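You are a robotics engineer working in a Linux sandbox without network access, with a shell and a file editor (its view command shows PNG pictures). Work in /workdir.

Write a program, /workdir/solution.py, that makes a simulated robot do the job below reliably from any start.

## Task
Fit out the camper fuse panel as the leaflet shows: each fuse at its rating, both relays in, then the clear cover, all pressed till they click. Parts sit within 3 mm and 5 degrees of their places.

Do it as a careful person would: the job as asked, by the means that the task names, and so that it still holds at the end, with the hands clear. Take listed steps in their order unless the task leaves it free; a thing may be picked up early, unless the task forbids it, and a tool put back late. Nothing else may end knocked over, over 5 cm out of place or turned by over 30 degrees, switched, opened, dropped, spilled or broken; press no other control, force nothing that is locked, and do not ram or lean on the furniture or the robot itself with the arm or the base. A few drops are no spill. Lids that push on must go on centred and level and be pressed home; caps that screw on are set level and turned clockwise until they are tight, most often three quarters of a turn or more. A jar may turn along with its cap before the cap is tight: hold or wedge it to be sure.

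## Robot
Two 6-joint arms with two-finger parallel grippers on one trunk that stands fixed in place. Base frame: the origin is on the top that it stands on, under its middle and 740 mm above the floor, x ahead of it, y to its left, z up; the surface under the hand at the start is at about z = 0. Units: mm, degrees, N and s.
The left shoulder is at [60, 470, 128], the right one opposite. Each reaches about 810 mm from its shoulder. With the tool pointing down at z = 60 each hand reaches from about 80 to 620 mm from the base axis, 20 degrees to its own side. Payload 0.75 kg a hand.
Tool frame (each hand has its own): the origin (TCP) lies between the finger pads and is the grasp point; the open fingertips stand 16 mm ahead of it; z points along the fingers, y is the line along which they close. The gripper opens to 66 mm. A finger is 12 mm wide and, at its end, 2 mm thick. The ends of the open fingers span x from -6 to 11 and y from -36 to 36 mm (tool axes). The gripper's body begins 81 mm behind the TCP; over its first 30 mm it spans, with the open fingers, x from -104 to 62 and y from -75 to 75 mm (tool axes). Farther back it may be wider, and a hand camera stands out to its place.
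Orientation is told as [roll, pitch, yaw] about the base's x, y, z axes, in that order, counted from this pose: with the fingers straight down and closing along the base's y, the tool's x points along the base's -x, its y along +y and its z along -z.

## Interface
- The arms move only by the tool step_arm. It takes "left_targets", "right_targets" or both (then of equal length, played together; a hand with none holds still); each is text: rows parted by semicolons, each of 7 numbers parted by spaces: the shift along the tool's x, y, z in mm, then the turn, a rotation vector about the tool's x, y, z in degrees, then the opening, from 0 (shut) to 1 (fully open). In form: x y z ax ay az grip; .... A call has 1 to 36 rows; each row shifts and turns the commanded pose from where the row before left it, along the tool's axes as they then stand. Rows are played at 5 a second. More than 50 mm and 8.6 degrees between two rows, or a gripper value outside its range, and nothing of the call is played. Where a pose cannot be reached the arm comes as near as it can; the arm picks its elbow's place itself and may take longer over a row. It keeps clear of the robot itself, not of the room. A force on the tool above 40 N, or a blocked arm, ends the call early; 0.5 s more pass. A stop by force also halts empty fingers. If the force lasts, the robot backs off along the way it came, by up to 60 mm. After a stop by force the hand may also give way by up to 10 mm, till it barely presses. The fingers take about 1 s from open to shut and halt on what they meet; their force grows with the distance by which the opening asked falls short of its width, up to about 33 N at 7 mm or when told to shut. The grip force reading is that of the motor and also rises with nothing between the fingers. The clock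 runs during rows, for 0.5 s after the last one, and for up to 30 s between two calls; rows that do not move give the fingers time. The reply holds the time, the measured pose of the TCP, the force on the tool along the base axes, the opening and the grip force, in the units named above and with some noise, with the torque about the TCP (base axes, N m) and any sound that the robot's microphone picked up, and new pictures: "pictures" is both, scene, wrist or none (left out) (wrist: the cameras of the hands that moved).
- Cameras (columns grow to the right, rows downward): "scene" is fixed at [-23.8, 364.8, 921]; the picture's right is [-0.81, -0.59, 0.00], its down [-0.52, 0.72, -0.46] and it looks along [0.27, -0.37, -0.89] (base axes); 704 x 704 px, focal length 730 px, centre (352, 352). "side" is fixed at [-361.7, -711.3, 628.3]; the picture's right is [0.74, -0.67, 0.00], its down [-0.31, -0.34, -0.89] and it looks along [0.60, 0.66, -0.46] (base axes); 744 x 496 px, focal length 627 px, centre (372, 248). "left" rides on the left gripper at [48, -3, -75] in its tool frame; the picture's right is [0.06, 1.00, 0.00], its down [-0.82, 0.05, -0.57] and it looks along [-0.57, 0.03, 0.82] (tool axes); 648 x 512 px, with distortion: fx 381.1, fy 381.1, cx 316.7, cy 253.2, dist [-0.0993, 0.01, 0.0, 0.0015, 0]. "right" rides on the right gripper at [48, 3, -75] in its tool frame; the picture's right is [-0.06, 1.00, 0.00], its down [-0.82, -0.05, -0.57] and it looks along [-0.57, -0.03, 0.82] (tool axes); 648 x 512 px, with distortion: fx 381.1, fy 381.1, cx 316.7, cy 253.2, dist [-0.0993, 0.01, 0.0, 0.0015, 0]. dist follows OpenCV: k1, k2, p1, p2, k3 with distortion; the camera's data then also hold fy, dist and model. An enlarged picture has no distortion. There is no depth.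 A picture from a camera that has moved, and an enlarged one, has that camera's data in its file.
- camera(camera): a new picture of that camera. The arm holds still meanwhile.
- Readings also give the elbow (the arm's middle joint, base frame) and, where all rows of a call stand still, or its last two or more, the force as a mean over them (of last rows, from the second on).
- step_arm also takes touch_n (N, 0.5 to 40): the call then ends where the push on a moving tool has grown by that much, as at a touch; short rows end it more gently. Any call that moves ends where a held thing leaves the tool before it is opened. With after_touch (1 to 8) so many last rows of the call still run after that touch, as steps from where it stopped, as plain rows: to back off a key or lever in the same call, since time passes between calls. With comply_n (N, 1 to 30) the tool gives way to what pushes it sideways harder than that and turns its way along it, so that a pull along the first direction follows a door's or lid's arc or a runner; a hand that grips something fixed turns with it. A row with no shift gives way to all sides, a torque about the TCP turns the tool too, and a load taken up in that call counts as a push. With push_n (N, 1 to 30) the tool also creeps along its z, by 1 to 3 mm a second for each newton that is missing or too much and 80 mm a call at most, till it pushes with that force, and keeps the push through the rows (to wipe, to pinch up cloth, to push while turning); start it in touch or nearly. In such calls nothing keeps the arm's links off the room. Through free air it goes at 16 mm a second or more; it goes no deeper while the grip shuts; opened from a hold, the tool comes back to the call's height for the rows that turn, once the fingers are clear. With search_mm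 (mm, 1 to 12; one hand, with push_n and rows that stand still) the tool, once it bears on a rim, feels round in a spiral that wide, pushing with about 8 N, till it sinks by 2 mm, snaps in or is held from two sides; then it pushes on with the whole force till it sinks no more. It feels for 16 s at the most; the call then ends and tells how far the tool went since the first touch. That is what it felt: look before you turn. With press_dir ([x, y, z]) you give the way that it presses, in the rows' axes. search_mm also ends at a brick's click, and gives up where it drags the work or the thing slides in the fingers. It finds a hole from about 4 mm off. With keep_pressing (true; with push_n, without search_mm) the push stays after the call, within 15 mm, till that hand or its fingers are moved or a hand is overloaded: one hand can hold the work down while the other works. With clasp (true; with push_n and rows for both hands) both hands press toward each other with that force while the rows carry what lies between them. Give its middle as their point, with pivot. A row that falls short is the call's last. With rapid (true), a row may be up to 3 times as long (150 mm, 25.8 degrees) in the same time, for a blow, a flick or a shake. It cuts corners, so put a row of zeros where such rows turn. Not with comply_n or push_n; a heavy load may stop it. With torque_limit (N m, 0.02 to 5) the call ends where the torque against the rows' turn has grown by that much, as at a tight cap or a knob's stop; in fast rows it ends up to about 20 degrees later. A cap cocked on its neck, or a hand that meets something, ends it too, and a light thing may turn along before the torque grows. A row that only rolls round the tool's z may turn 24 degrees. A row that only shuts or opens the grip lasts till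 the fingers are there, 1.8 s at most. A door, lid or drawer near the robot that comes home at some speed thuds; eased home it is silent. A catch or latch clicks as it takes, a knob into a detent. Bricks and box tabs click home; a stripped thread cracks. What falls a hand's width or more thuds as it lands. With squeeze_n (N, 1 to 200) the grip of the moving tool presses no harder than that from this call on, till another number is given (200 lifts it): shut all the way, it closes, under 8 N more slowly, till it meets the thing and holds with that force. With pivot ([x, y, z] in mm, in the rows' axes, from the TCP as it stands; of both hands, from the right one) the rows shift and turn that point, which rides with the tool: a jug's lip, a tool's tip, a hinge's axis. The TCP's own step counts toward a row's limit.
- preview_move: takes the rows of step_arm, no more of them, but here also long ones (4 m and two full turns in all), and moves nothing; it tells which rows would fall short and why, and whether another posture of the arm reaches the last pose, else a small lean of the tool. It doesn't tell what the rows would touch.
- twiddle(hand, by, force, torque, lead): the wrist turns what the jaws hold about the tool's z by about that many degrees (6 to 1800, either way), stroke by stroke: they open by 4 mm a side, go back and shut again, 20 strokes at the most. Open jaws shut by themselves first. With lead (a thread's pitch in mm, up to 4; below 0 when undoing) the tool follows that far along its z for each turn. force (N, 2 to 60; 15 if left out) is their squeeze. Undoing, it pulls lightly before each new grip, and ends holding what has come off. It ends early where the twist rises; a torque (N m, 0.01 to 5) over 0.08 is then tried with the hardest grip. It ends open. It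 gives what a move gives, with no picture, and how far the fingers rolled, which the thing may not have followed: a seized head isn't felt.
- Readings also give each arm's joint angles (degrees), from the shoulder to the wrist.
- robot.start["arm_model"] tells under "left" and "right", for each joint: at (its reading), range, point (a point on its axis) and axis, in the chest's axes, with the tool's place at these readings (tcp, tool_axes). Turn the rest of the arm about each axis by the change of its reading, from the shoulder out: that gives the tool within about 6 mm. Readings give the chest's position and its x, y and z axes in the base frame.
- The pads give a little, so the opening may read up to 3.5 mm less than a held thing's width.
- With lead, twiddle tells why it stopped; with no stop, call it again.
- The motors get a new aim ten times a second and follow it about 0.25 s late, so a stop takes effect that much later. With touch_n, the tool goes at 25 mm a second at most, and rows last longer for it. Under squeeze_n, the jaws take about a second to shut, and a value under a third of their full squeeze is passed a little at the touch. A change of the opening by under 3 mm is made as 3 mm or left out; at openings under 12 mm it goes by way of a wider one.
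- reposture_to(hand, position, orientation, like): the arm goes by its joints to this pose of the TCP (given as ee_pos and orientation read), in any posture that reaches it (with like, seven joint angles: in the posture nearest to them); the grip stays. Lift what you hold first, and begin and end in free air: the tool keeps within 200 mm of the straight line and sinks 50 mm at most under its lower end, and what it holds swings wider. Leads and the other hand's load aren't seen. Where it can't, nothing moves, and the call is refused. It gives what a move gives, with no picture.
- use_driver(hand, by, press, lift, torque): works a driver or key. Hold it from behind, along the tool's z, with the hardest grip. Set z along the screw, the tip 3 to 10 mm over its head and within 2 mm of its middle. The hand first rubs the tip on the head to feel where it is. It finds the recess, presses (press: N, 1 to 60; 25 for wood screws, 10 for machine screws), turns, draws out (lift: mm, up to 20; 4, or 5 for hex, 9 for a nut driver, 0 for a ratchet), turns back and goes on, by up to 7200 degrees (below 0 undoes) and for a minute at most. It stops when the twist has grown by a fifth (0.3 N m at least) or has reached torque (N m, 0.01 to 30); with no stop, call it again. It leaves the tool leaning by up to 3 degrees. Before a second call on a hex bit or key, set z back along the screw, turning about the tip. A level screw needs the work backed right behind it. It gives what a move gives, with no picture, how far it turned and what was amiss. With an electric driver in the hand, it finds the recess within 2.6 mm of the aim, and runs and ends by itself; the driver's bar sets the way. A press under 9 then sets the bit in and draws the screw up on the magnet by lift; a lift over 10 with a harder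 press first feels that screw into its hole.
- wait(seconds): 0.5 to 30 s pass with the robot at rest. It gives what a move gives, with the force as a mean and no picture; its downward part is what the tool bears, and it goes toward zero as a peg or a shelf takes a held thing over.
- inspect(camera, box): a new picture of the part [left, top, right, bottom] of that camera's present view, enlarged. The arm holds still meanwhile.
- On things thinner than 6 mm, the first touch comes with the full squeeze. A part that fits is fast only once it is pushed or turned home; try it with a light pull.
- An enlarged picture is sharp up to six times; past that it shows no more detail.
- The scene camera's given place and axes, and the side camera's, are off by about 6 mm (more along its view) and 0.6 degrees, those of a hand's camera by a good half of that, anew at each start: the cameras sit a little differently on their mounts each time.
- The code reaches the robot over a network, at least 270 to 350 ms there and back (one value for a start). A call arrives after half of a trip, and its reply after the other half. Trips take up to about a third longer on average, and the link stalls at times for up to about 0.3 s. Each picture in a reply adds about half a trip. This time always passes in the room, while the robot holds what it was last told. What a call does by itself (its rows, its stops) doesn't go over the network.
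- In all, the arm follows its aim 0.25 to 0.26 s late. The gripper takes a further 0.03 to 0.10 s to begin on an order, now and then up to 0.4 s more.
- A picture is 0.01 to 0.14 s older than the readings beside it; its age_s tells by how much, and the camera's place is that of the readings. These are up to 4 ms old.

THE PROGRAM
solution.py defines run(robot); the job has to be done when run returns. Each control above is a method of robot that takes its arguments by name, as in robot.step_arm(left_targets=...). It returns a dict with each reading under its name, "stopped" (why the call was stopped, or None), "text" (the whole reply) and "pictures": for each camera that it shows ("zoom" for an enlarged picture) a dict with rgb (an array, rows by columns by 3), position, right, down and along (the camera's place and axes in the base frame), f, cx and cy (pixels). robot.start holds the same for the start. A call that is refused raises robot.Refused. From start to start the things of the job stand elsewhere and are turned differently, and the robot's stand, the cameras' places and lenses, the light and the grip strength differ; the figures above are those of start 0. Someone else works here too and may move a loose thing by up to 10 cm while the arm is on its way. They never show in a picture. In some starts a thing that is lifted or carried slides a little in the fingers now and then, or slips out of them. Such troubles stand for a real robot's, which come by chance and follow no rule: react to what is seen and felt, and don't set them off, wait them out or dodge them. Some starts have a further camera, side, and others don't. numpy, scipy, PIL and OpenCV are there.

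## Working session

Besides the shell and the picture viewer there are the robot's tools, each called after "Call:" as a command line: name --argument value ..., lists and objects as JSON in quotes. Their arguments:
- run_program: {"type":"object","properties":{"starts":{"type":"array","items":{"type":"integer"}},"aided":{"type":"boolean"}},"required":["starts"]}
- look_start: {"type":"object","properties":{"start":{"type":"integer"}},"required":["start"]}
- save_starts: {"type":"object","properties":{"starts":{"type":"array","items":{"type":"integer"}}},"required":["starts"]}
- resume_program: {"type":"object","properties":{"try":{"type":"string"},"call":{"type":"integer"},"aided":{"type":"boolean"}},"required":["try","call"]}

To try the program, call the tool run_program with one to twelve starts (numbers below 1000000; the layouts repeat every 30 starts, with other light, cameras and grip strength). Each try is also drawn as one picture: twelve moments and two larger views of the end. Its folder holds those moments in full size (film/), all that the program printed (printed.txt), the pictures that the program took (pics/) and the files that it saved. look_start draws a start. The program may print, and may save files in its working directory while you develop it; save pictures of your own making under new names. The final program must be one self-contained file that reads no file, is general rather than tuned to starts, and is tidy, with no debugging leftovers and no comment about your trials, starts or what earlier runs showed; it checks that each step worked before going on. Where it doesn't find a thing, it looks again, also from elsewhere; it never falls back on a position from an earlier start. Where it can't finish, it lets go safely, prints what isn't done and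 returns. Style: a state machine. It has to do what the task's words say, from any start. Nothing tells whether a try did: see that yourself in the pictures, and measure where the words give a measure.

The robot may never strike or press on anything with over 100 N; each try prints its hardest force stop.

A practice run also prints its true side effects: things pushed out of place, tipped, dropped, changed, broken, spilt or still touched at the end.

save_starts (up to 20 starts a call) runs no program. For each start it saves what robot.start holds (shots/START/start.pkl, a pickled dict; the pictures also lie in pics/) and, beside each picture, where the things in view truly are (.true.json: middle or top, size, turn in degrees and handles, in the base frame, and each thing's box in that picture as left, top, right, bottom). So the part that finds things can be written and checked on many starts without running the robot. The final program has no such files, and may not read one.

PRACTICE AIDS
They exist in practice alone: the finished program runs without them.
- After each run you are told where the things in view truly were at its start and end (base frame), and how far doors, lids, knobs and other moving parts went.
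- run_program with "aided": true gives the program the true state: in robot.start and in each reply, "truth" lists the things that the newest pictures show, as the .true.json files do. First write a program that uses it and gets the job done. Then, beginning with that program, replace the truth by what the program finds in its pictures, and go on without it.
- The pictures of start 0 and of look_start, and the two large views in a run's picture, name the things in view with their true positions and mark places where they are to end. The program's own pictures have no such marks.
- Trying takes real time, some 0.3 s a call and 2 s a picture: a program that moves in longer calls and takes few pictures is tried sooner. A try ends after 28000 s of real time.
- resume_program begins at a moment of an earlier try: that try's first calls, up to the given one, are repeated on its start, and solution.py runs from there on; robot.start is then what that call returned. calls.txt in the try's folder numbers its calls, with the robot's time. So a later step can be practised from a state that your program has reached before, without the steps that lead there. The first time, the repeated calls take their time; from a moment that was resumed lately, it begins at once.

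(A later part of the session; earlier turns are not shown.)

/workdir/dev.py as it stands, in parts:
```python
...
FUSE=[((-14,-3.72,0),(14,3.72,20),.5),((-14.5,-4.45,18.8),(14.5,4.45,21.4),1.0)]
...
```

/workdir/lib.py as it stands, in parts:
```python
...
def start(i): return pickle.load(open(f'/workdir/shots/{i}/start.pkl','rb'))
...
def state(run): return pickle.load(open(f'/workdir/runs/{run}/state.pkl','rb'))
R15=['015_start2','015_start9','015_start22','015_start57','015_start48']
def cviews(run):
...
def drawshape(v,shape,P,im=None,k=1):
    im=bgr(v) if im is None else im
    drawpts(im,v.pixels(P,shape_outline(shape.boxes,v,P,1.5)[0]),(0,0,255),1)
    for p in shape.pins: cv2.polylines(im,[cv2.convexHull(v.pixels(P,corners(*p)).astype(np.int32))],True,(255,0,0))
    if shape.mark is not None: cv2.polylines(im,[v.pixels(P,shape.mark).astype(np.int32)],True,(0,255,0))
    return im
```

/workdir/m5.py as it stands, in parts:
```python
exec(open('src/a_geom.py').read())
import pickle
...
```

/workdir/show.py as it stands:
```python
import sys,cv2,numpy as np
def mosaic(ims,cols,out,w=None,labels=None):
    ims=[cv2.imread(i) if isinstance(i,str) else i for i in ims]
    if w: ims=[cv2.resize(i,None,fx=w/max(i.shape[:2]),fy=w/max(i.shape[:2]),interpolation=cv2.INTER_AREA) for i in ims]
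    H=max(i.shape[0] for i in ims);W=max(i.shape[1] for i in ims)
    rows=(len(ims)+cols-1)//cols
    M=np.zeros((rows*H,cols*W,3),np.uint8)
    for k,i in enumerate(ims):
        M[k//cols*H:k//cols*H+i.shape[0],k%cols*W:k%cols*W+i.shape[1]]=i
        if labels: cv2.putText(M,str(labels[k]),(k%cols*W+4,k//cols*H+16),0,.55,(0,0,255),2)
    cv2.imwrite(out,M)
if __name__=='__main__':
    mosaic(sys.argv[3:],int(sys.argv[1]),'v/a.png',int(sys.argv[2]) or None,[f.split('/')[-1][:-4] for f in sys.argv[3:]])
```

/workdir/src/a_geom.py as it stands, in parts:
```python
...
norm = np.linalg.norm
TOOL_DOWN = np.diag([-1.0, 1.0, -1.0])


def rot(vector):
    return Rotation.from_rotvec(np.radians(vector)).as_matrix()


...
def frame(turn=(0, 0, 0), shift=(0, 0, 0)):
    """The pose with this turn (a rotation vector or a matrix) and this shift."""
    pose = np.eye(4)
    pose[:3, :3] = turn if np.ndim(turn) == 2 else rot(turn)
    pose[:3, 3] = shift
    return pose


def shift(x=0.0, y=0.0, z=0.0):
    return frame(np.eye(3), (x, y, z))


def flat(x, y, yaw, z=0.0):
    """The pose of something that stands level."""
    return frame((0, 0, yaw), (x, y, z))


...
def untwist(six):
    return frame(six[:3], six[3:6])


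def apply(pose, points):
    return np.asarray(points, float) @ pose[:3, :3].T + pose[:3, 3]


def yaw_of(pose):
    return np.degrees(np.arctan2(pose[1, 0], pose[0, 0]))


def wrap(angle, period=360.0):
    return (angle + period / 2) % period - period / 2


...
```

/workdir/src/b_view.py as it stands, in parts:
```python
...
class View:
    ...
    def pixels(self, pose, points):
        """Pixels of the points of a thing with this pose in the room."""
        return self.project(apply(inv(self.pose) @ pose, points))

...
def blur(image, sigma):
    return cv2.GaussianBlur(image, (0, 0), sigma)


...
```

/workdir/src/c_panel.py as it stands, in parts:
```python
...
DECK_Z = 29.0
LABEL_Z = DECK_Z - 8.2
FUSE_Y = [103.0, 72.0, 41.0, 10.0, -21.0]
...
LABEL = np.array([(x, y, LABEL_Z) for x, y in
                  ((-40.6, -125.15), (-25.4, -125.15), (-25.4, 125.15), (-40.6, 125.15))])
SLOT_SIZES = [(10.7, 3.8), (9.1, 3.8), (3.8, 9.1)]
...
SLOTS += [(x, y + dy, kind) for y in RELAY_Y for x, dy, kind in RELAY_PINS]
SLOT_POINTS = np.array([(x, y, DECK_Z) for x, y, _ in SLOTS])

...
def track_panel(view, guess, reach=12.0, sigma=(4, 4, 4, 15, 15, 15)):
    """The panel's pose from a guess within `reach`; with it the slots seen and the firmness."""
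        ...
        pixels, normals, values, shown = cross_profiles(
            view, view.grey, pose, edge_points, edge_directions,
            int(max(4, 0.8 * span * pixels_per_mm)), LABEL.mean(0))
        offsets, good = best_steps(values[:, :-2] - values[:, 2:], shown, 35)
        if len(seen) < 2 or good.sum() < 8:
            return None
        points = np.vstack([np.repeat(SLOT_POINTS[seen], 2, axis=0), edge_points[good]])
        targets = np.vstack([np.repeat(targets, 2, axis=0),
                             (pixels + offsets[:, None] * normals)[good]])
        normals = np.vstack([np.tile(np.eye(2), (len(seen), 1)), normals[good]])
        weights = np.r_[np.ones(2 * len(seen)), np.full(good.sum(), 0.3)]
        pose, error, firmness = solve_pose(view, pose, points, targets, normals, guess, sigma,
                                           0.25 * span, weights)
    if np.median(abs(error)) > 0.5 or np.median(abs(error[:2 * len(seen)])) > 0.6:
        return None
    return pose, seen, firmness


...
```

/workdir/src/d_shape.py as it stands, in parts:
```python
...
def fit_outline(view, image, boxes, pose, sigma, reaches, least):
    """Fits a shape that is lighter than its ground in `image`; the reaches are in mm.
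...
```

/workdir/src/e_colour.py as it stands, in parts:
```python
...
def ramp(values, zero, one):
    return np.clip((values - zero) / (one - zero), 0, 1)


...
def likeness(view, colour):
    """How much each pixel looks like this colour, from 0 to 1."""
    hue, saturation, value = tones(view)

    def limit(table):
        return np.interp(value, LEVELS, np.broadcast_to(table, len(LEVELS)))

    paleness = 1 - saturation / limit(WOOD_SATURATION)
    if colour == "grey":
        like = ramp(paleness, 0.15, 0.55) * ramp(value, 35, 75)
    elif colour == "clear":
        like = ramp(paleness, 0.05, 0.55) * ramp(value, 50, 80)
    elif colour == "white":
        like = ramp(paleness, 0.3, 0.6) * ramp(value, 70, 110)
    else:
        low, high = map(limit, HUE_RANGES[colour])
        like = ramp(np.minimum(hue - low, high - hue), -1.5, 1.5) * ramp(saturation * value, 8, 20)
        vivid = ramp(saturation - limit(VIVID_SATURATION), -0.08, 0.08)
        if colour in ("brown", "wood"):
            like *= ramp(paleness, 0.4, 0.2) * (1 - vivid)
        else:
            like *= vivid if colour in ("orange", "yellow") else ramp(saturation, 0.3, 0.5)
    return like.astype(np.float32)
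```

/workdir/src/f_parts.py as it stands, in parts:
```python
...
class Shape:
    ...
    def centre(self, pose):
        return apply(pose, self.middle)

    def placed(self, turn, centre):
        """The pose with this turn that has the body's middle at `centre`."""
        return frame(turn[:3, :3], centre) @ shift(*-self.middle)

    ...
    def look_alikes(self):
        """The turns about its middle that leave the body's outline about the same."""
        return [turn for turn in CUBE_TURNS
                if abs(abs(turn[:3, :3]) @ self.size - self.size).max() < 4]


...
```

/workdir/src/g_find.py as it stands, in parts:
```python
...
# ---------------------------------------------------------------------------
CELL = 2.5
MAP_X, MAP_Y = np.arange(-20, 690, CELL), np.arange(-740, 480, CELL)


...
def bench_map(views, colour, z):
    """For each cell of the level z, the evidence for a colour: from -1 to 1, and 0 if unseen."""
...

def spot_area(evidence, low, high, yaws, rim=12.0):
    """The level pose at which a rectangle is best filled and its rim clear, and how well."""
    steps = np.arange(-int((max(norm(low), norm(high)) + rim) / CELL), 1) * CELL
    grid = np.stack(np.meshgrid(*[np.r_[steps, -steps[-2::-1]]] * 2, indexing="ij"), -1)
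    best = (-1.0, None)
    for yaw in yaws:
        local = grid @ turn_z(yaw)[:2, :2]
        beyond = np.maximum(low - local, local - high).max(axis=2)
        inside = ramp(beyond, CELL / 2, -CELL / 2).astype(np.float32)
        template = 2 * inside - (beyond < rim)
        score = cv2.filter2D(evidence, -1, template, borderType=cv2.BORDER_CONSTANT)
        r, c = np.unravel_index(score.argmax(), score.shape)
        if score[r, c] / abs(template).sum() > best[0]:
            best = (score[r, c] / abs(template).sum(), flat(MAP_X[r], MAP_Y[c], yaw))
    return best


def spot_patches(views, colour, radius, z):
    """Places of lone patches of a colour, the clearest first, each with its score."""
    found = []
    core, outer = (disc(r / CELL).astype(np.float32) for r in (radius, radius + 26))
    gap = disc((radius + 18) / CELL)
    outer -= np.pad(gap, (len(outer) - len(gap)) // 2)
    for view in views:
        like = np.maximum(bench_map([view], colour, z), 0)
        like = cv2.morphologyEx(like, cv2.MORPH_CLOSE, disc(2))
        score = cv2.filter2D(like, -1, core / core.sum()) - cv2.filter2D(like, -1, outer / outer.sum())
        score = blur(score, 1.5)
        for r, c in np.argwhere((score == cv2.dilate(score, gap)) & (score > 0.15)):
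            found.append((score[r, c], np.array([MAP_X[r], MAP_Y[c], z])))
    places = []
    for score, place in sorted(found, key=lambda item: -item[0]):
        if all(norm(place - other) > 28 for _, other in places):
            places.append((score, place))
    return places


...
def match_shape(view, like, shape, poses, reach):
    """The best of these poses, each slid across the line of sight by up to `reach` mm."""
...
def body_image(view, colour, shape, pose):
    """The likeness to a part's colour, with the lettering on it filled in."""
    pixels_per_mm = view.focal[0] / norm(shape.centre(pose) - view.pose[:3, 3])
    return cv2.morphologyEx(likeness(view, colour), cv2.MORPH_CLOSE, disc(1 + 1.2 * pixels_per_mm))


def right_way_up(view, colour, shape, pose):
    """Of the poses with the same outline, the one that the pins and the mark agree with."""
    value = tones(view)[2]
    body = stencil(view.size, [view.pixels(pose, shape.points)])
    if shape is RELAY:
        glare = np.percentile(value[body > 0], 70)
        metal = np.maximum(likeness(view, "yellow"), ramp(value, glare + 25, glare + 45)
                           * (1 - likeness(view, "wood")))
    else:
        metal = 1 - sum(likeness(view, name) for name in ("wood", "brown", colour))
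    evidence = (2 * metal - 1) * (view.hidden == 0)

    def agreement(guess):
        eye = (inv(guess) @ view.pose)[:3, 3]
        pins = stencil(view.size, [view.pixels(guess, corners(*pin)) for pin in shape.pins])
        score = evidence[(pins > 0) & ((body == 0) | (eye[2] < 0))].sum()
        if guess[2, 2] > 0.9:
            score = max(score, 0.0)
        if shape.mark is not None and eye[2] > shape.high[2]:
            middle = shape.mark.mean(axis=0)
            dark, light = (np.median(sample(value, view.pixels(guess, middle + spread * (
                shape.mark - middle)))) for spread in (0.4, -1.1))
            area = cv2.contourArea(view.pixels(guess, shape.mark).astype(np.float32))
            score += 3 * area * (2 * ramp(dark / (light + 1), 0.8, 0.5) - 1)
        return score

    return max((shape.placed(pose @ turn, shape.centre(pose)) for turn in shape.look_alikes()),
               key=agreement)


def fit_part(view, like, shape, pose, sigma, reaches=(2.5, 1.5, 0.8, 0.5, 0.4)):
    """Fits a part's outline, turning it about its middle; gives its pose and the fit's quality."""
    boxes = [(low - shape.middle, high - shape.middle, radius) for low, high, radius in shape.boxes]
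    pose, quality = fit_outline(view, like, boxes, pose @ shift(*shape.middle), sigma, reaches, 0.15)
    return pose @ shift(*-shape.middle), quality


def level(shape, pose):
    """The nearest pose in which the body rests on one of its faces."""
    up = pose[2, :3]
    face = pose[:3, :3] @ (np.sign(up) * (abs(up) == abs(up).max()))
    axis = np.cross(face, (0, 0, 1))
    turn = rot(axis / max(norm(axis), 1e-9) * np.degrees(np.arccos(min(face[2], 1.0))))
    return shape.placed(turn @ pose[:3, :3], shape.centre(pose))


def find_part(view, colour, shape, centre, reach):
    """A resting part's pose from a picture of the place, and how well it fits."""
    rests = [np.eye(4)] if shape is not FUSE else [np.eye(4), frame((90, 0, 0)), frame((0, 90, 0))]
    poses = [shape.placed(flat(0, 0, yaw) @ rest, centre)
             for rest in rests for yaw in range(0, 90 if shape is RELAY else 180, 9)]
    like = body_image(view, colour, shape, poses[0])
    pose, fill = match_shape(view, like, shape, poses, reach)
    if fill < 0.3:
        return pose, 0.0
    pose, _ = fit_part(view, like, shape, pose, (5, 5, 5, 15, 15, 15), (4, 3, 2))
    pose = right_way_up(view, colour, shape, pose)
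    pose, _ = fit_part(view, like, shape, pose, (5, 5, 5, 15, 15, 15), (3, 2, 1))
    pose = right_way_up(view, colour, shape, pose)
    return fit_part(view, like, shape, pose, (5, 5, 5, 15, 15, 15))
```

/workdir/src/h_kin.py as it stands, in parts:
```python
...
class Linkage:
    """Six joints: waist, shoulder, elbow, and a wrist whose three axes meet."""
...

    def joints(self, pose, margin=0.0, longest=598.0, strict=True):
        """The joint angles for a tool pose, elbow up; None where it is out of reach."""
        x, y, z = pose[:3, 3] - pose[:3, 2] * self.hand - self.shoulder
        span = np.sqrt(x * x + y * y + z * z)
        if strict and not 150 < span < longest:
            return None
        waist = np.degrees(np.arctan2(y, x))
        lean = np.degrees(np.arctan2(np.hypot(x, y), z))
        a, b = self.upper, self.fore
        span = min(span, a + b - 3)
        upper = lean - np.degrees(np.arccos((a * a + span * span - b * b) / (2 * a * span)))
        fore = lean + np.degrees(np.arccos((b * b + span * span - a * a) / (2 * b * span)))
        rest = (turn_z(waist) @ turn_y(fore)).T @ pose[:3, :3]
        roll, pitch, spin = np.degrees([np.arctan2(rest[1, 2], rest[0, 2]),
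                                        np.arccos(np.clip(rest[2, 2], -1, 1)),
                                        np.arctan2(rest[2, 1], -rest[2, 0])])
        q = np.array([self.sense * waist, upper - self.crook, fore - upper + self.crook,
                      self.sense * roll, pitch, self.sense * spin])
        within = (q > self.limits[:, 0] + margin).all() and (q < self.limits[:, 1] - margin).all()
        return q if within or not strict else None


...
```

View /workdir/v/a.png

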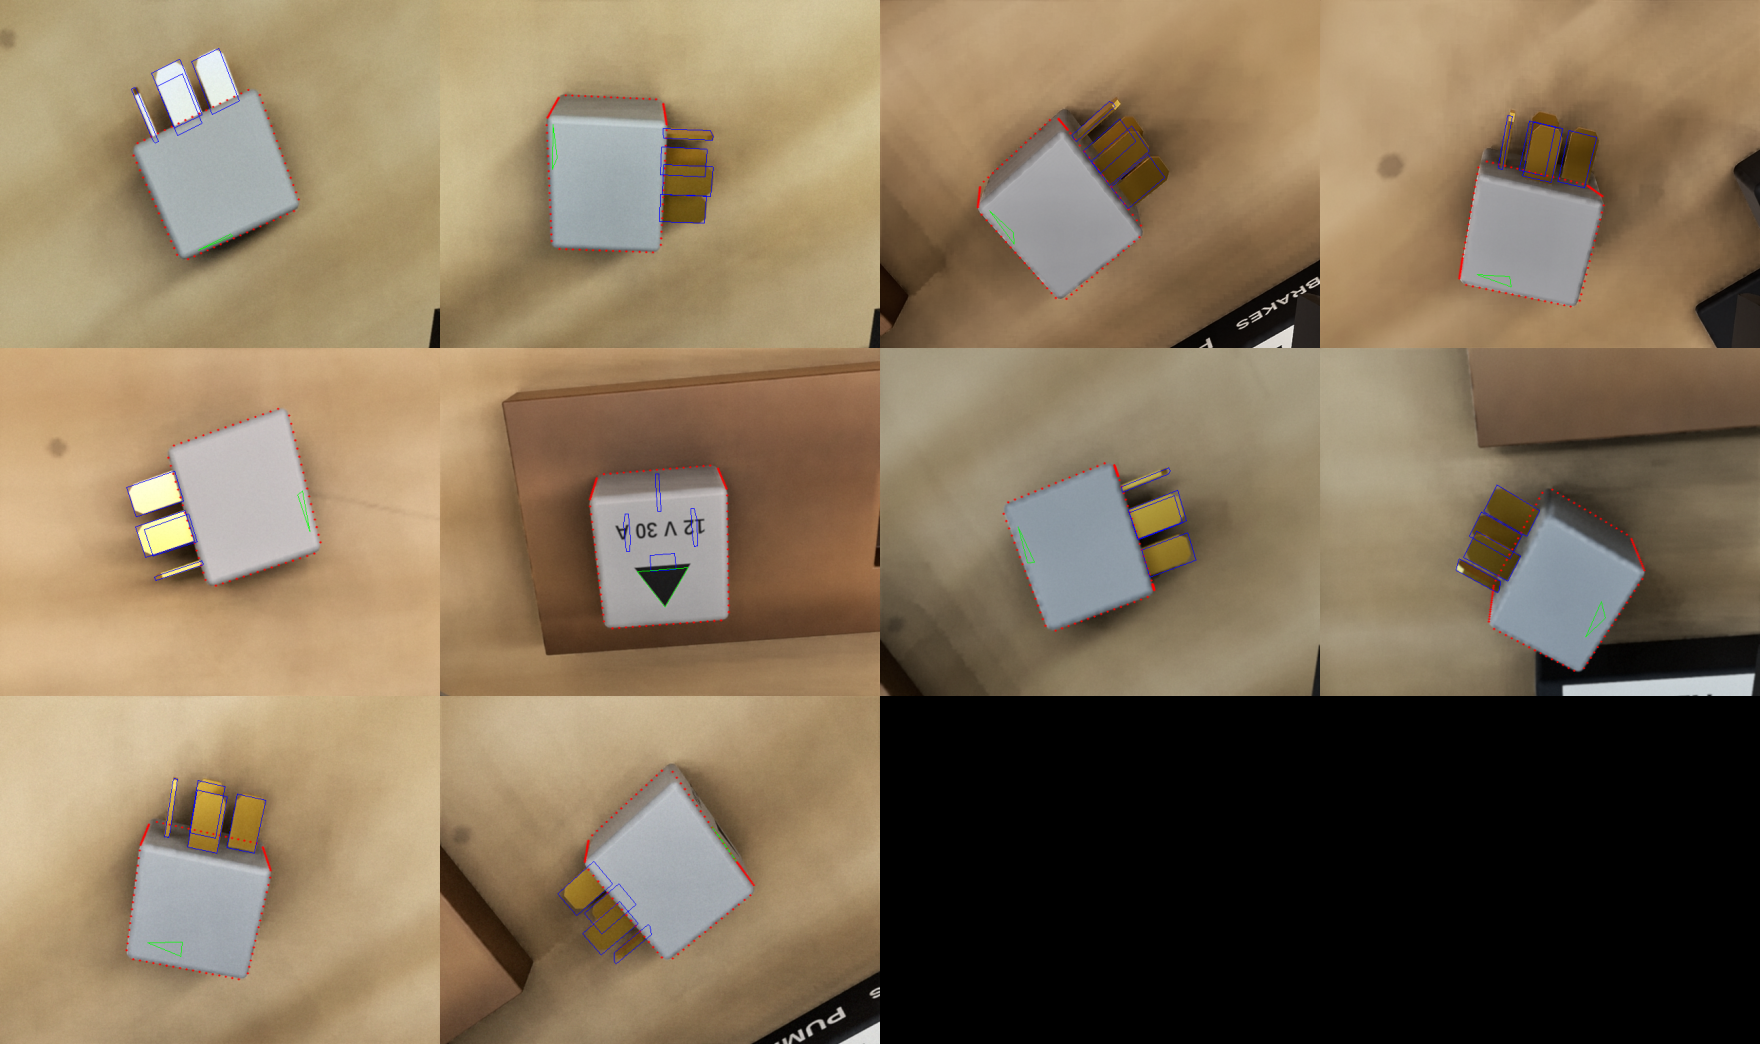

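```bash
cd /workdir; cat > t16.py <<'E'
import lib
from lib import *
cap=[]
_sp=lib.solve_pose
def sp(view,pose,points,targets,normals,*a):
    cap[:]=[points,targets,normals]; return _sp(view,pose,points,targets,normals,*a)
lib.solve_pose=sp
D=[]
for r in R15:
    V=cviews(r); pan=state(r)[1]['panel']
    for v in V[1:]:
        if v.tag=='relayz': continue
        x=lib.track_panel(v,pan,12,(8,8,8,30,30,30))
        if x and len(x[1])>=8: D.append((v,x[0],*cap,r))
    for h in('left','right'):
        S=state(r)[0][h]; print(r,h,'fingers ok' if S['mount_prior'][1][3]<1 else 'NO FINGERS',S['mount'],S['offsets'],S['stand'])
print(len(D))
def res(x):
    out=[]
    for (v,P,pts,tg,n,r),six in zip(D,x[8:].reshape(-1,6)):
        p=pts.copy(); lab=p[:,2]<25
        # label: dx0,dx1,dz0,dz1,dy ; bias px ; relay dy ; fuse dx
        u=(p[lab,0]-LABEL[0,0])/(LABEL[1,0]-LABEL[0,0])
        p[lab,0]+=x[0]*(1-u)+x[1]*u; p[lab,2]+=x[2]; p[lab,1]*=1+x[3]/125
        rel=~lab&(p[:,1]<-40); p[rel,0]+=x[5]; p[rel,1]+=x[6]; p[lab,1]+=x[7]
        e=((v.pixels(P@untwist(six),p)-tg)*n).sum(1); e[lab]+=x[4]; e[lab]*=.55
        out.append(e)
    return np.concatenate(out)
from scipy.sparse import lil_matrix
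N=8+6*len(D); J=lil_matrix((len(res(np.zeros(N))),N)); k=0
for i,d in enumerate(D): m=len(d[2]); J[k:k+m,:8]=1; J[k:k+m,8+6*i:14+6*i]=1; k+=m
s=least_squares(res,np.zeros(N),jac_sparsity=J,loss='soft_l1',f_scale=.2,x_scale='jac',max_nfev=30); print(s.x[:8],np.std(res(np.zeros(N))),np.std(s.fun),np.median(abs(s.fun)))
print(s.x[8:].reshape(-1,6).mean(0),s.x[8:].reshape(-1,6).std(0))
E
python t16.py
```

```text
015_start2 left fingers ok [ 0.28  0.11 -0.53 -1.    1.44  3.53] [ 1.55  0.46 -0.12 -2.57 -1.42 -0.51] [ 0.    0.01  0.01 -0.04  0.24 -0.67]
015_start2 right fingers ok [-0.19 -0.07 -0.01  4.48  0.46 -3.98] [-1.41  0.06  0.03  2.7   2.33 -1.08] [ 0.01  0.03 -0.01  0.04 -0.24  0.32]
015_start9 left fingers ok [ 0.15  0.23  0.39 -0.48 -2.95  3.89] [-0.47 -0.   -0.03  1.24  0.93 -0.12] [-0.08  0.08  0.01  0.01  0.35 -0.18]
015_start9 right fingers ok [-0.21  0.33  0.14  1.37  3.4  -2.45] [ 0.51  0.41 -0.11 -0.87  0.01 -1.57] [-0.09 -0.04 -0.01 -0.01 -0.35 -0.36]
015_start22 left fingers ok [ 0.28 -0.16 -0.25 -0.77  2.55 -4.9 ] [ 0.47  0.68  0.04 -3.21  2.17 -1.34] [ 0.23 -0.14 -0.02  0.   -0.75 -0.01]
015_start22 right fingers ok [-0.13  0.05  0.04  0.12 -0.26  0.41] [ 0.65  0.08  0.13 -0.22 -0.12  2.29] [-0.02  0.06  0.02 -0.    0.75 -0.02]
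015_start57 left fingers ok [-0.15  0.33 -0.05 -6.68  0.36  7.73] [-1.12  0.06 -0.22  1.68  0.65 -0.23] [-0.09  0.08  0.02  0.05  1.3  -0.16]
015_start57 right fingers ok [-0.16 -0.02  0.14  0.01  1.28  1.04] [ 2.17  0.23 -0.12 -3.59 -3.07  2.29] [ 0.09  0.11 -0.02 -0.05 -1.3  -0.19]
015_start48 left fingers ok [-0.15  0.74 -0.38  4.18  0.28 -2.08] [ 0.79  0.1  -0.13 -1.98  0.4  -0.96] [-0.06  0.11  0.   -0.01  0.19 -0.19]
015_start48 right fingers ok [-0.22  0.01  0.   -0.08 -1.2  -1.6 ] [-0.02 -0.15  0.31  0.42 -0.08 -2.68] [ 0.06  0.08 -0.    0.01 -0.19  0.26]
55
[ 0.02 -0.1   0.21 -0.07  0.25 -0.01  0.01  0.02] 0.11536175601334564 0.09581698477713445 0.0627623608654934
[-0.01 -0.11 -0.    0.09 -0.03 -0.15] [0.11 0.4  0.04 0.2  0.26 0.25]
```

```bash
cd /workdir; python - <<'E'
s=open('src/c_panel.py').read()
s=s.replace("LABEL_Z = DECK_Z - 8.2","LABEL_Z = 21.0").replace("((-40.6, -125.15), (-25.4, -125.15), (-25.4, 125.15), (-40.6, 125.15))","((-40.6, -125.1), (-25.5, -125.1), (-25.5, 125.1), (-40.6, 125.1))")
s=s.replace("(pixels + offsets[:, None] * normals)[good]])\n        normals = np.vstack","(pixels + (offsets[:, None] - BLOOM) * normals)[good]])\n        normals = np.vstack")
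s=s.replace("SLOT_POINTS = np","BLOOM = 0.25  # pixels by which white spreads into black\nSLOT_POINTS = np")
open('src/c_panel.py','w').write(s)

s=open('src/g_find.py').read()
s=s.replace("def spot_area(evidence, low, high, yaws, rim=12.0):","def spot_area(evidence, low, high, yaws, rim=8.0):")
s=s.replace("""        score = blur(score, 1.5)
        for r, c in np.argwhere((score == cv2.dilate(score, gap)) & (score > 0.15)):
            found.append((score[r, c], np.array([MAP_X[r], MAP_Y[c], z])))
""","""        score = blur(score, 1.5)
        for r, c in np.argwhere((score == cv2.dilate(score, gap)) & (score > 0.12)):
            place = np.array([MAP_X[r], MAP_Y[c], z])
            sight = view.pose[:3, 3] - place
            found.append((score[r, c] * (sight[2] / norm(sight)) ** 2, place))
""")
s=s[:s.index("def fit_part(")]+'''def fit_part(view, like, shape, pose, sigma, reaches=(2.5, 1.5, 0.8, 0.5, 0.4)):
    """Fits a part's outline, turning it about its middle; gives its pose and the fit's quality."""
    boxes = [(low - shape.middle, high - shape.middle, radius) for low, high, radius in shape.boxes]
    pose, quality = fit_outline(view, like, boxes, pose @ shift(*shape.middle), sigma, reaches, 0.12)
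    return pose @ shift(*-shape.middle), quality


def freedom(pose, axis, turn_about, turn_across, shift_along, shift_across):
    """How far a fit may move a pose about and along each of its own axes, given one axis."""
    along = abs(np.asarray(axis, float) @ pose[:3, :3]) > 0.7
    return np.r_[np.where(along, turn_about, turn_across), np.where(along, shift_along, shift_across)]


def level(shape, pose):
    """The nearest pose in which the body rests on one of its faces."""
    up = pose[2, :3]
    face = pose[:3, :3] @ (np.sign(up) * (abs(up) == abs(up).max()))
    axis = np.cross(face, (0, 0, 1))
    turn = rot(axis / max(norm(axis), 1e-9) * np.degrees(np.arccos(min(face[2], 1.0))))
    return shape.placed(turn @ pose[:3, :3], shape.centre(pose))


def at_height(view, shape, pose, foot):
    """The pose slid along the line of sight till the body's foot is at this height."""
    sight = shape.centre(pose) - view.pose[:3, 3]
    return shift(*(sight * (foot - shape.foot(pose)) / sight[2])) @ pose


def find_part(view, colour, shape, centre, reach, support):
    """A resting part's pose from a picture of its place, and how well it fits.

    `support` gives the height of what lies under a point.
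    """
    rests = [np.eye(4)] if shape is RELAY else [np.eye(4), frame((90, 0, 0)), frame((0, 90, 0))]
    poses = [shape.placed(flat(0, 0, yaw) @ rest, centre)
             for rest in rests for yaw in range(0, 90 if shape is RELAY else 180, 9)]
    like = body_image(view, colour, shape, poses[0])
    pose, fill = match_shape(view, like, shape, poses, reach)
    if fill < 0.3:
        return pose, 0.0
    for reaches in ((4, 3, 2), (3, 2, 1, 0.6)):
        pose, _ = fit_part(view, like, shape, pose, freedom(pose, UP, 8, 0.05, 12, 12), reaches)
        pose = right_way_up(view, colour, shape, pose)
    ground = support(shape.centre(pose))
    feet = np.array([ground, ground + shape.pin_length][:1 + (pose[2, 2] > 0.9)])
    foot = feet[abs(feet - shape.foot(pose)).argmin()]
    resting = at_height(view, shape, level(shape, pose), foot)
    resting, quality = fit_part(view, like, shape, resting, freedom(resting, UP, 5, 0.05, 0.1, 5))
    if quality < 0.55:
        leaning, other = fit_part(view, like, shape, pose, (12, 12, 12, 12, 12, 12),
                                  (4, 3, 2.5, 1.5, 0.8, 0.5, 0.4))
        if other > quality + 0.15:
            return leaning, other
    return resting, quality
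'''
open('src/g_find.py','w').write(s)
s=open('src/a_geom.py').read()
s=s.replace("TOOL_DOWN = np.diag([-1.0, 1.0, -1.0])\n","TOOL_DOWN = np.diag([-1.0, 1.0, -1.0])\nUP = np.array([0.0, 0.0, 1.0])\n")
open('src/a_geom.py','w').write(s)
s=open('src/h_kin.py').read()
s=s.replace("span = min(span, a + b - 3)","span = min(span, a + b - 3 if longest is None else longest)").replace("longest=598.0, strict=True","longest=None, strict=True").replace("if strict and not 150 < span < longest:","if strict and not 150 < span < (longest or 598.0):")
open('src/h_kin.py','w').write(s)
E
cat > t15.py <<'E'
from lib import *
ims=[]
for r in R15:
    V=cviews(r); T=state(r)[1]['T']; pan=state(r)[1]['panel']; print(r)
    def tr(n): return [(t['centre'],t['yaw']) for t in T if n in t['name']]
    vs=[v for v in V if v.tag in('high','cal')]
    s,L=spot_area(bench_map([v for v in vs if v.tag=='high'],'white',0),np.array([0,-215]),np.array([30,215]),range(-30,31,3)); print(' leaf',round(s,2),(L@shift(96.5))[:2,3],yaw_of(L)-90,tr('leaflet'))
    for tag in('relayz',):
      for v,t in zip([v for v in V if v.tag==tag],tr('cube')):
        t0=time.time(); P,q=find_part(v,'grey',RELAY,np.array(t[0])+[6,-8,0],25,lambda p:20*(t[0][2]>20)); c=apply(P,[0,0,7])
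        print(' ',tag,round(q,2),c-t[0],'up',P[2,:3],round(wrap(np.degrees(np.arctan2(P[1,2],P[0,2]))-t[1],90),1))
    for v,n in zip([v for v in V if v.tag=='fuse'],('yellow','green')):
      for n in (n,'orange') if n=='green' else (n,'blue'):
        t=tr(n)[0]; P,q=find_part(v,n,FUSE,np.array(t[0])+[6,-8,6],25,lambda p:20); c=apply(P,[0,0,4.4])
        print(' ',n,round(q,2),c-t[0],'up',P[2,:3],round(wrap(yaw_of(P)-t[1]-90,180),1))
    for v in [v for v in V if v.tag=='cover']:
        t=tr('cover')[0]; P0=flat(t[0][0]+6,t[0][1]-6,t[1]+90+3); like=likeness(v,'clear')
        P,f=match_shape(v,like,COVER,[P0@flat(0,0,y) for y in range(-10,11,2)],30); P=at_height(v,COVER,P,0)
        P,q=fit_part(v,like,COVER,P,freedom(P,UP,5,.05,.1,8),(6,4,2.5,1.5,1)); print('  cover',round(f,2),round(q,2),P[:3,3]-t[0]+[0,0,20],round(wrap(yaw_of(P)-t[1]-90,180),1)); ims.append(drawshape(v,COVER,P))
mosaic(ims,4,'v/a.png',480)
E
python t15.py; python -c "
from lib import *
a=Linkage(start(0)['arm_model']['left'],start(0)['chest position']); print(a.__dict__)"
```

```text
015_start2
 leaf 0.48 [588.87 -27.45] -87.0 [([589.0, -21.0, 133.0], -87.0)]
  relayz 0.82 [-4.49  1.34 -0.14] up [ 0. -1.  0.] -2.7
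  relayz 0.78 [-6.17  0.87 -0.73] up [-0. -1.  0.] -2.7
  yellow 0.77 [0.18 1.73 0.54] up [0. 0. 1.] -2.0
  blue 1.0 [0.75 0.55 0.24] up [-0. -0.  1.] -0.8
  green 0.79 [-0.81  1.81  0.38] up [ 0. -0.  1.] -1.7
  orange 0.67 [-1.75  2.26  0.71] up [-0.  0.  1.] -2.6
  cover 0.82 0.89 [-8.21 -1.69 -2.23] -0.5
  cover 0.52 0.95 [-8.06 -0.9  -1.71] -0.7
015_start9
 leaf 0.5 [622.81 -69.9 ] -81.0 [([622.0, -70.0, 133.0], -82.0)]
  relayz 0.69 [-1.77 -0.13 -0.94] up [-0. -1.  0.] -1.4
  relayz 0.67 [-0.23  0.58 -0.79] up [ 0. -1.  0.] -2.4
  yellow 0.7 [-4.04  0.04 13.19] up [-0.  0.  1.] 1.4
  blue 0.89 [-2.55  0.36  0.43] up [-0.  0.  1.] 0.8
  green 0.0 [ 0.45  0.46 -3.91] up [0. 0. 1.] 2.0
  orange 0.76 [-5.02 -3.09 13.06] up [0. 0. 1.] 1.8
  cover 0.81 0.88 [ 0.14  0.82 -2.31] 0.0
  cover 0.45 1.0 [ 0.35  1.16 -1.96] 0.0
015_start22
 leaf 0.45 [580.31  54.9 ] -99.0 [([584.0, 48.0, 133.0], -99.0)]
  relayz 0.95 [-3.87  1.39 -0.13] up [ 0. -1. -0.] -2.2
  relayz 0.95 [-3.02  2.69 -0.8 ] up [ 0. -0.  1.] -6.2
  yellow 0.77 [-8.14  0.66 12.96] up [ 0. -0.  1.] 0.9
  blue 0.96 [-5.96  3.03  0.24] up [-0. -0.  1.] 0.8
  green 0.81 [-4.91  2.75  0.46] up [ 0. -0.  1.] 0.8
  orange 0.79 [-9.35 -2.76 12.88] up [-0. -0.  1.] 1.1
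  cover 0.38 0.59 [-2.56  5.52 -2.44] 0.4
  cover 0.28 0.62 [-3.14  5.02 -1.94] 0.2
015_start57
 leaf 0.5 [623.87  50.05] -87.0 [([618.0, 47.0, 133.0], -86.0)]
  relayz 0.97 [2.8  1.91 0.15] up [ 0. -1. -0.] -1.7
  relayz 0.79 [ 5.88  2.85 -1.16] up [ 0. -1.  0.] -1.5
  yellow 0.74 [2.27 1.58 0.44] up [ 0. -0.  1.] 0.4
  blue 0.97 [1.36 1.29 0.49] up [-0. -0.  1.] 1.2
  green 0.8 [ 2.69  1.95 13.15] up [-0. -0. -1.] 0.7
  orange 0.93 [2.94 0.77 0.66] up [-0. -0.  1.] 0.7
  cover 0.79 0.78 [ 5.52  4.56 -1.23] 0.2
  cover 0.43 0.98 [ 7.41  3.68 -1.88] 0.1
015_start48
 leaf 0.55 [631.89  62.56] -78.0 [([632.0, 60.0, 133.0], -77.0)]
  relayz 0.65 [-2.09 -0.13 -0.61] up [-0. -1.  0.] -2.3
  relayz 0.6 [-2.58  0.66 -1.01] up [-0. -1. -0.] -3.2
  yellow 0.83 [-4.48  0.55 13.22] up [ 0. -0.  1.] 0.6
  blue 0.77 [-1.76  2.22 12.93] up [-0.  0. -1.] -0.1
  green 0.55 [-1.75  0.86 13.  ] up [-0.  0. -1.] 0.6
  orange 0.65 [-2.17  1.43  0.63] up [-0. -0.  1.] -0.4
  cover 0.65 0.78 [-1.32  1.05 -2.5 ] -0.3
  cover 0.48 0.92 [-1.86 -0.17 -2.1 ] -0.3
{'moving': [0, 1, 3, 4, 5, 6], 'limits': array([[-175.,  175.],
       [-104.,   70.],
       [   2.,  178.],
       [-175.,  175.],
       [-105.,  126.],
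       [-175.,  175.]]), 'sense': np.float64(-1.0), 'shoulder': array([ 59.9, 470. , 127.8]), 'upper': np.float64(305.9061947721883), 'fore': np.float64(299.95187947402496), 'hand': np.float64(199.71667431639256), 'crook': np.float64(11.23096941708225)}
```

View /workdir/v/a.png

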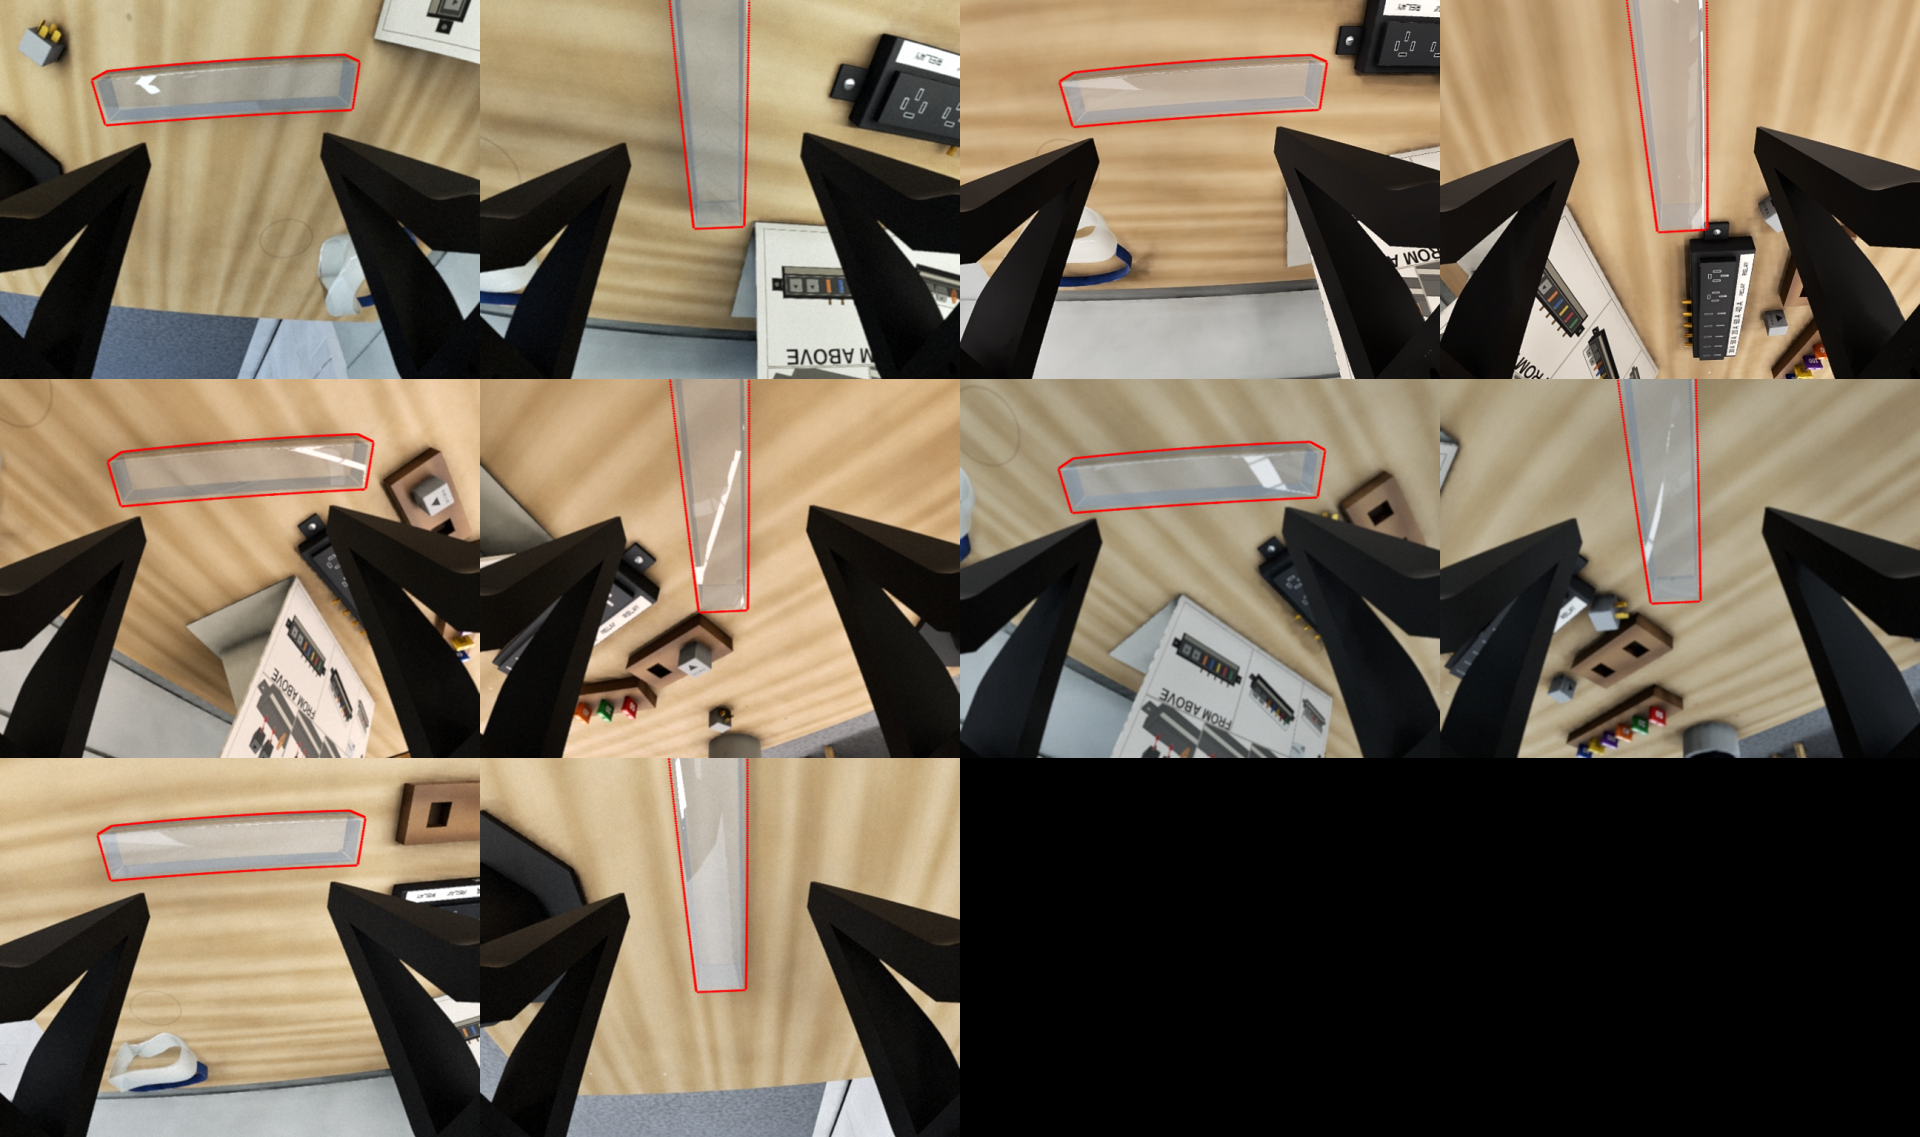

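```bash
cd /workdir; python - <<'E'
s=open('src/g_find.py').read()
s=s.replace("""    return max((shape.placed(pose @ turn, shape.centre(pose)) for turn in shape.look_alikes()),
               key=agreement)
""","""    guesses = [shape.placed(pose @ turn, shape.centre(pose)) for turn in shape.look_alikes()]
    return max((guess for guess in guesses if shape is RELAY or guess[2, 2] > -0.7), key=agreement)
""")
s=s.replace("""    feet = np.array([ground, ground + shape.pin_length][:1 + (pose[2, 2] > 0.9)])
    foot = feet[abs(feet - shape.foot(pose)).argmin()]
    resting = at_height(view, shape, level(shape, pose), foot)
    resting, quality = fit_part(view, like, shape, resting, freedom(resting, UP, 5, 0.05, 0.1, 5))
""","""    on_pins = ground == 0 or shape.foot(pose) > ground + shape.pin_length / 2
    if shape is RELAY and pose[2, 2] > 0.9 and on_pins:
        ground += shape.pin_length
    resting = at_height(view, shape, level(shape, pose), ground)
    resting, quality = fit_part(view, like, shape, resting, freedom(resting, UP, 5, FIXED, FIXED, 5))
""").replace("freedom(pose, UP, 8, 0.05, 12, 12)","freedom(pose, UP, 8, FIXED, 12, 12)").replace("CELL = 2.5\n","CELL = 2.5\nFIXED = 1e-3\n")
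s+='''

def find_cover(view, guess, reach):
    """The pose of the cover where it stands on the bench, and how well it fits."""
    like = likeness(view, "clear")
    pose, fill = match_shape(view, like, COVER, [guess @ flat(0, 0, yaw) for yaw in range(-20, 21, 2)],
                             reach)
    if fill < 0.15:
        return pose, 0.0
    pose = at_height(view, COVER, pose, 0.0)
    return fit_part(view, like, COVER, pose, freedom(pose, UP, 5, FIXED, FIXED, 8), (7, 4, 2.5, 1.5, 1))
'''
open('src/g_find.py','w').write(s)
s=open('src/e_colour.py').read()
s=s.replace("ramp(paleness, 0.05, 0.55) * ramp(value, 50, 80)","ramp(paleness, 0.05, 0.45) * ramp(value, 50, 80)")
open('src/e_colour.py','w').write(s)
E
cat > t17.py <<'E'
import lib
from lib import *
cap=[]
_sp=lib.solve_pose
def sp(view,pose,points,targets,normals,*a):
    cap[:]=[points,targets,normals]; return _sp(view,pose,points,targets,normals,*a)
lib.solve_pose=sp
for r in R15:
    V=cviews(r); T=state(r)[1]['T']; t=[t for t in T if 'cover' in t['name']][0]; D=[]
    for v in [v for v in V if v.tag=='cover']:
        P,q=find_cover(v,flat(t['centre'][0]+6,t['centre'][1]-6,t['yaw']+93),30); print(r,round(q,2),P[:3,3]-t['centre']+[0,0,20],round(wrap(yaw_of(P)-t['yaw']-90,180),2)); D.append((v,P@shift(z=20),*cap))
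    def res(x):
        return np.concatenate([((v.pixels(P@flat(*x[3+3*i:6+3*i]),p+np.sign(p)*[x[0],x[1],0]*(abs(p)>[20,120,99])+[0,0,x[2]]*(p>15))-tg)*n).sum(1) for i,(v,P,p,tg,n) in enumerate(D)])
    s=least_squares(res,np.zeros(9),loss='cauchy',f_scale=.4); print('   dims',s.x[:3],np.median(abs(s.fun)))
E
python t17.py
```

```text
015_start2 0.83 [-9.38 -1.16 -0.  ] -0.5
015_start2 0.88 [-9.77 -1.28 -0.  ] -0.71
   dims [-0.52 -0.59  1.42] 0.19082584369176667
015_start9 0.8 [-0.61 -0.57 -0.  ] -0.01
015_start9 0.78 [ 0.26 -0.86 -0.  ] -0.03
   dims [-0.36 37.72  0.61] 0.18032448203888407
015_start22 0.45 [-4.2   5.87 -0.  ] 0.67
015_start22 0.45 [-1.65  3.37 -0.  ] -0.1
   dims [ -0.7  -22.49  -0.03] 0.18349353596118112
015_start57 0.79 [ 4.67  4.36 -0.  ] 0.24
015_start57 0.9 [ 8.83  2.33 -0.  ] 0.07
   dims [ -0.54 -11.61   1.32] 0.1295036976924619
015_start48 0.45 [-1.71 -0.44 -0.  ] -0.31
015_start48 0.51 [-1.54  1.87 -0.  ] -0.59
   dims [-0.51 -8.91 -0.64] 0.08622627403967026
```

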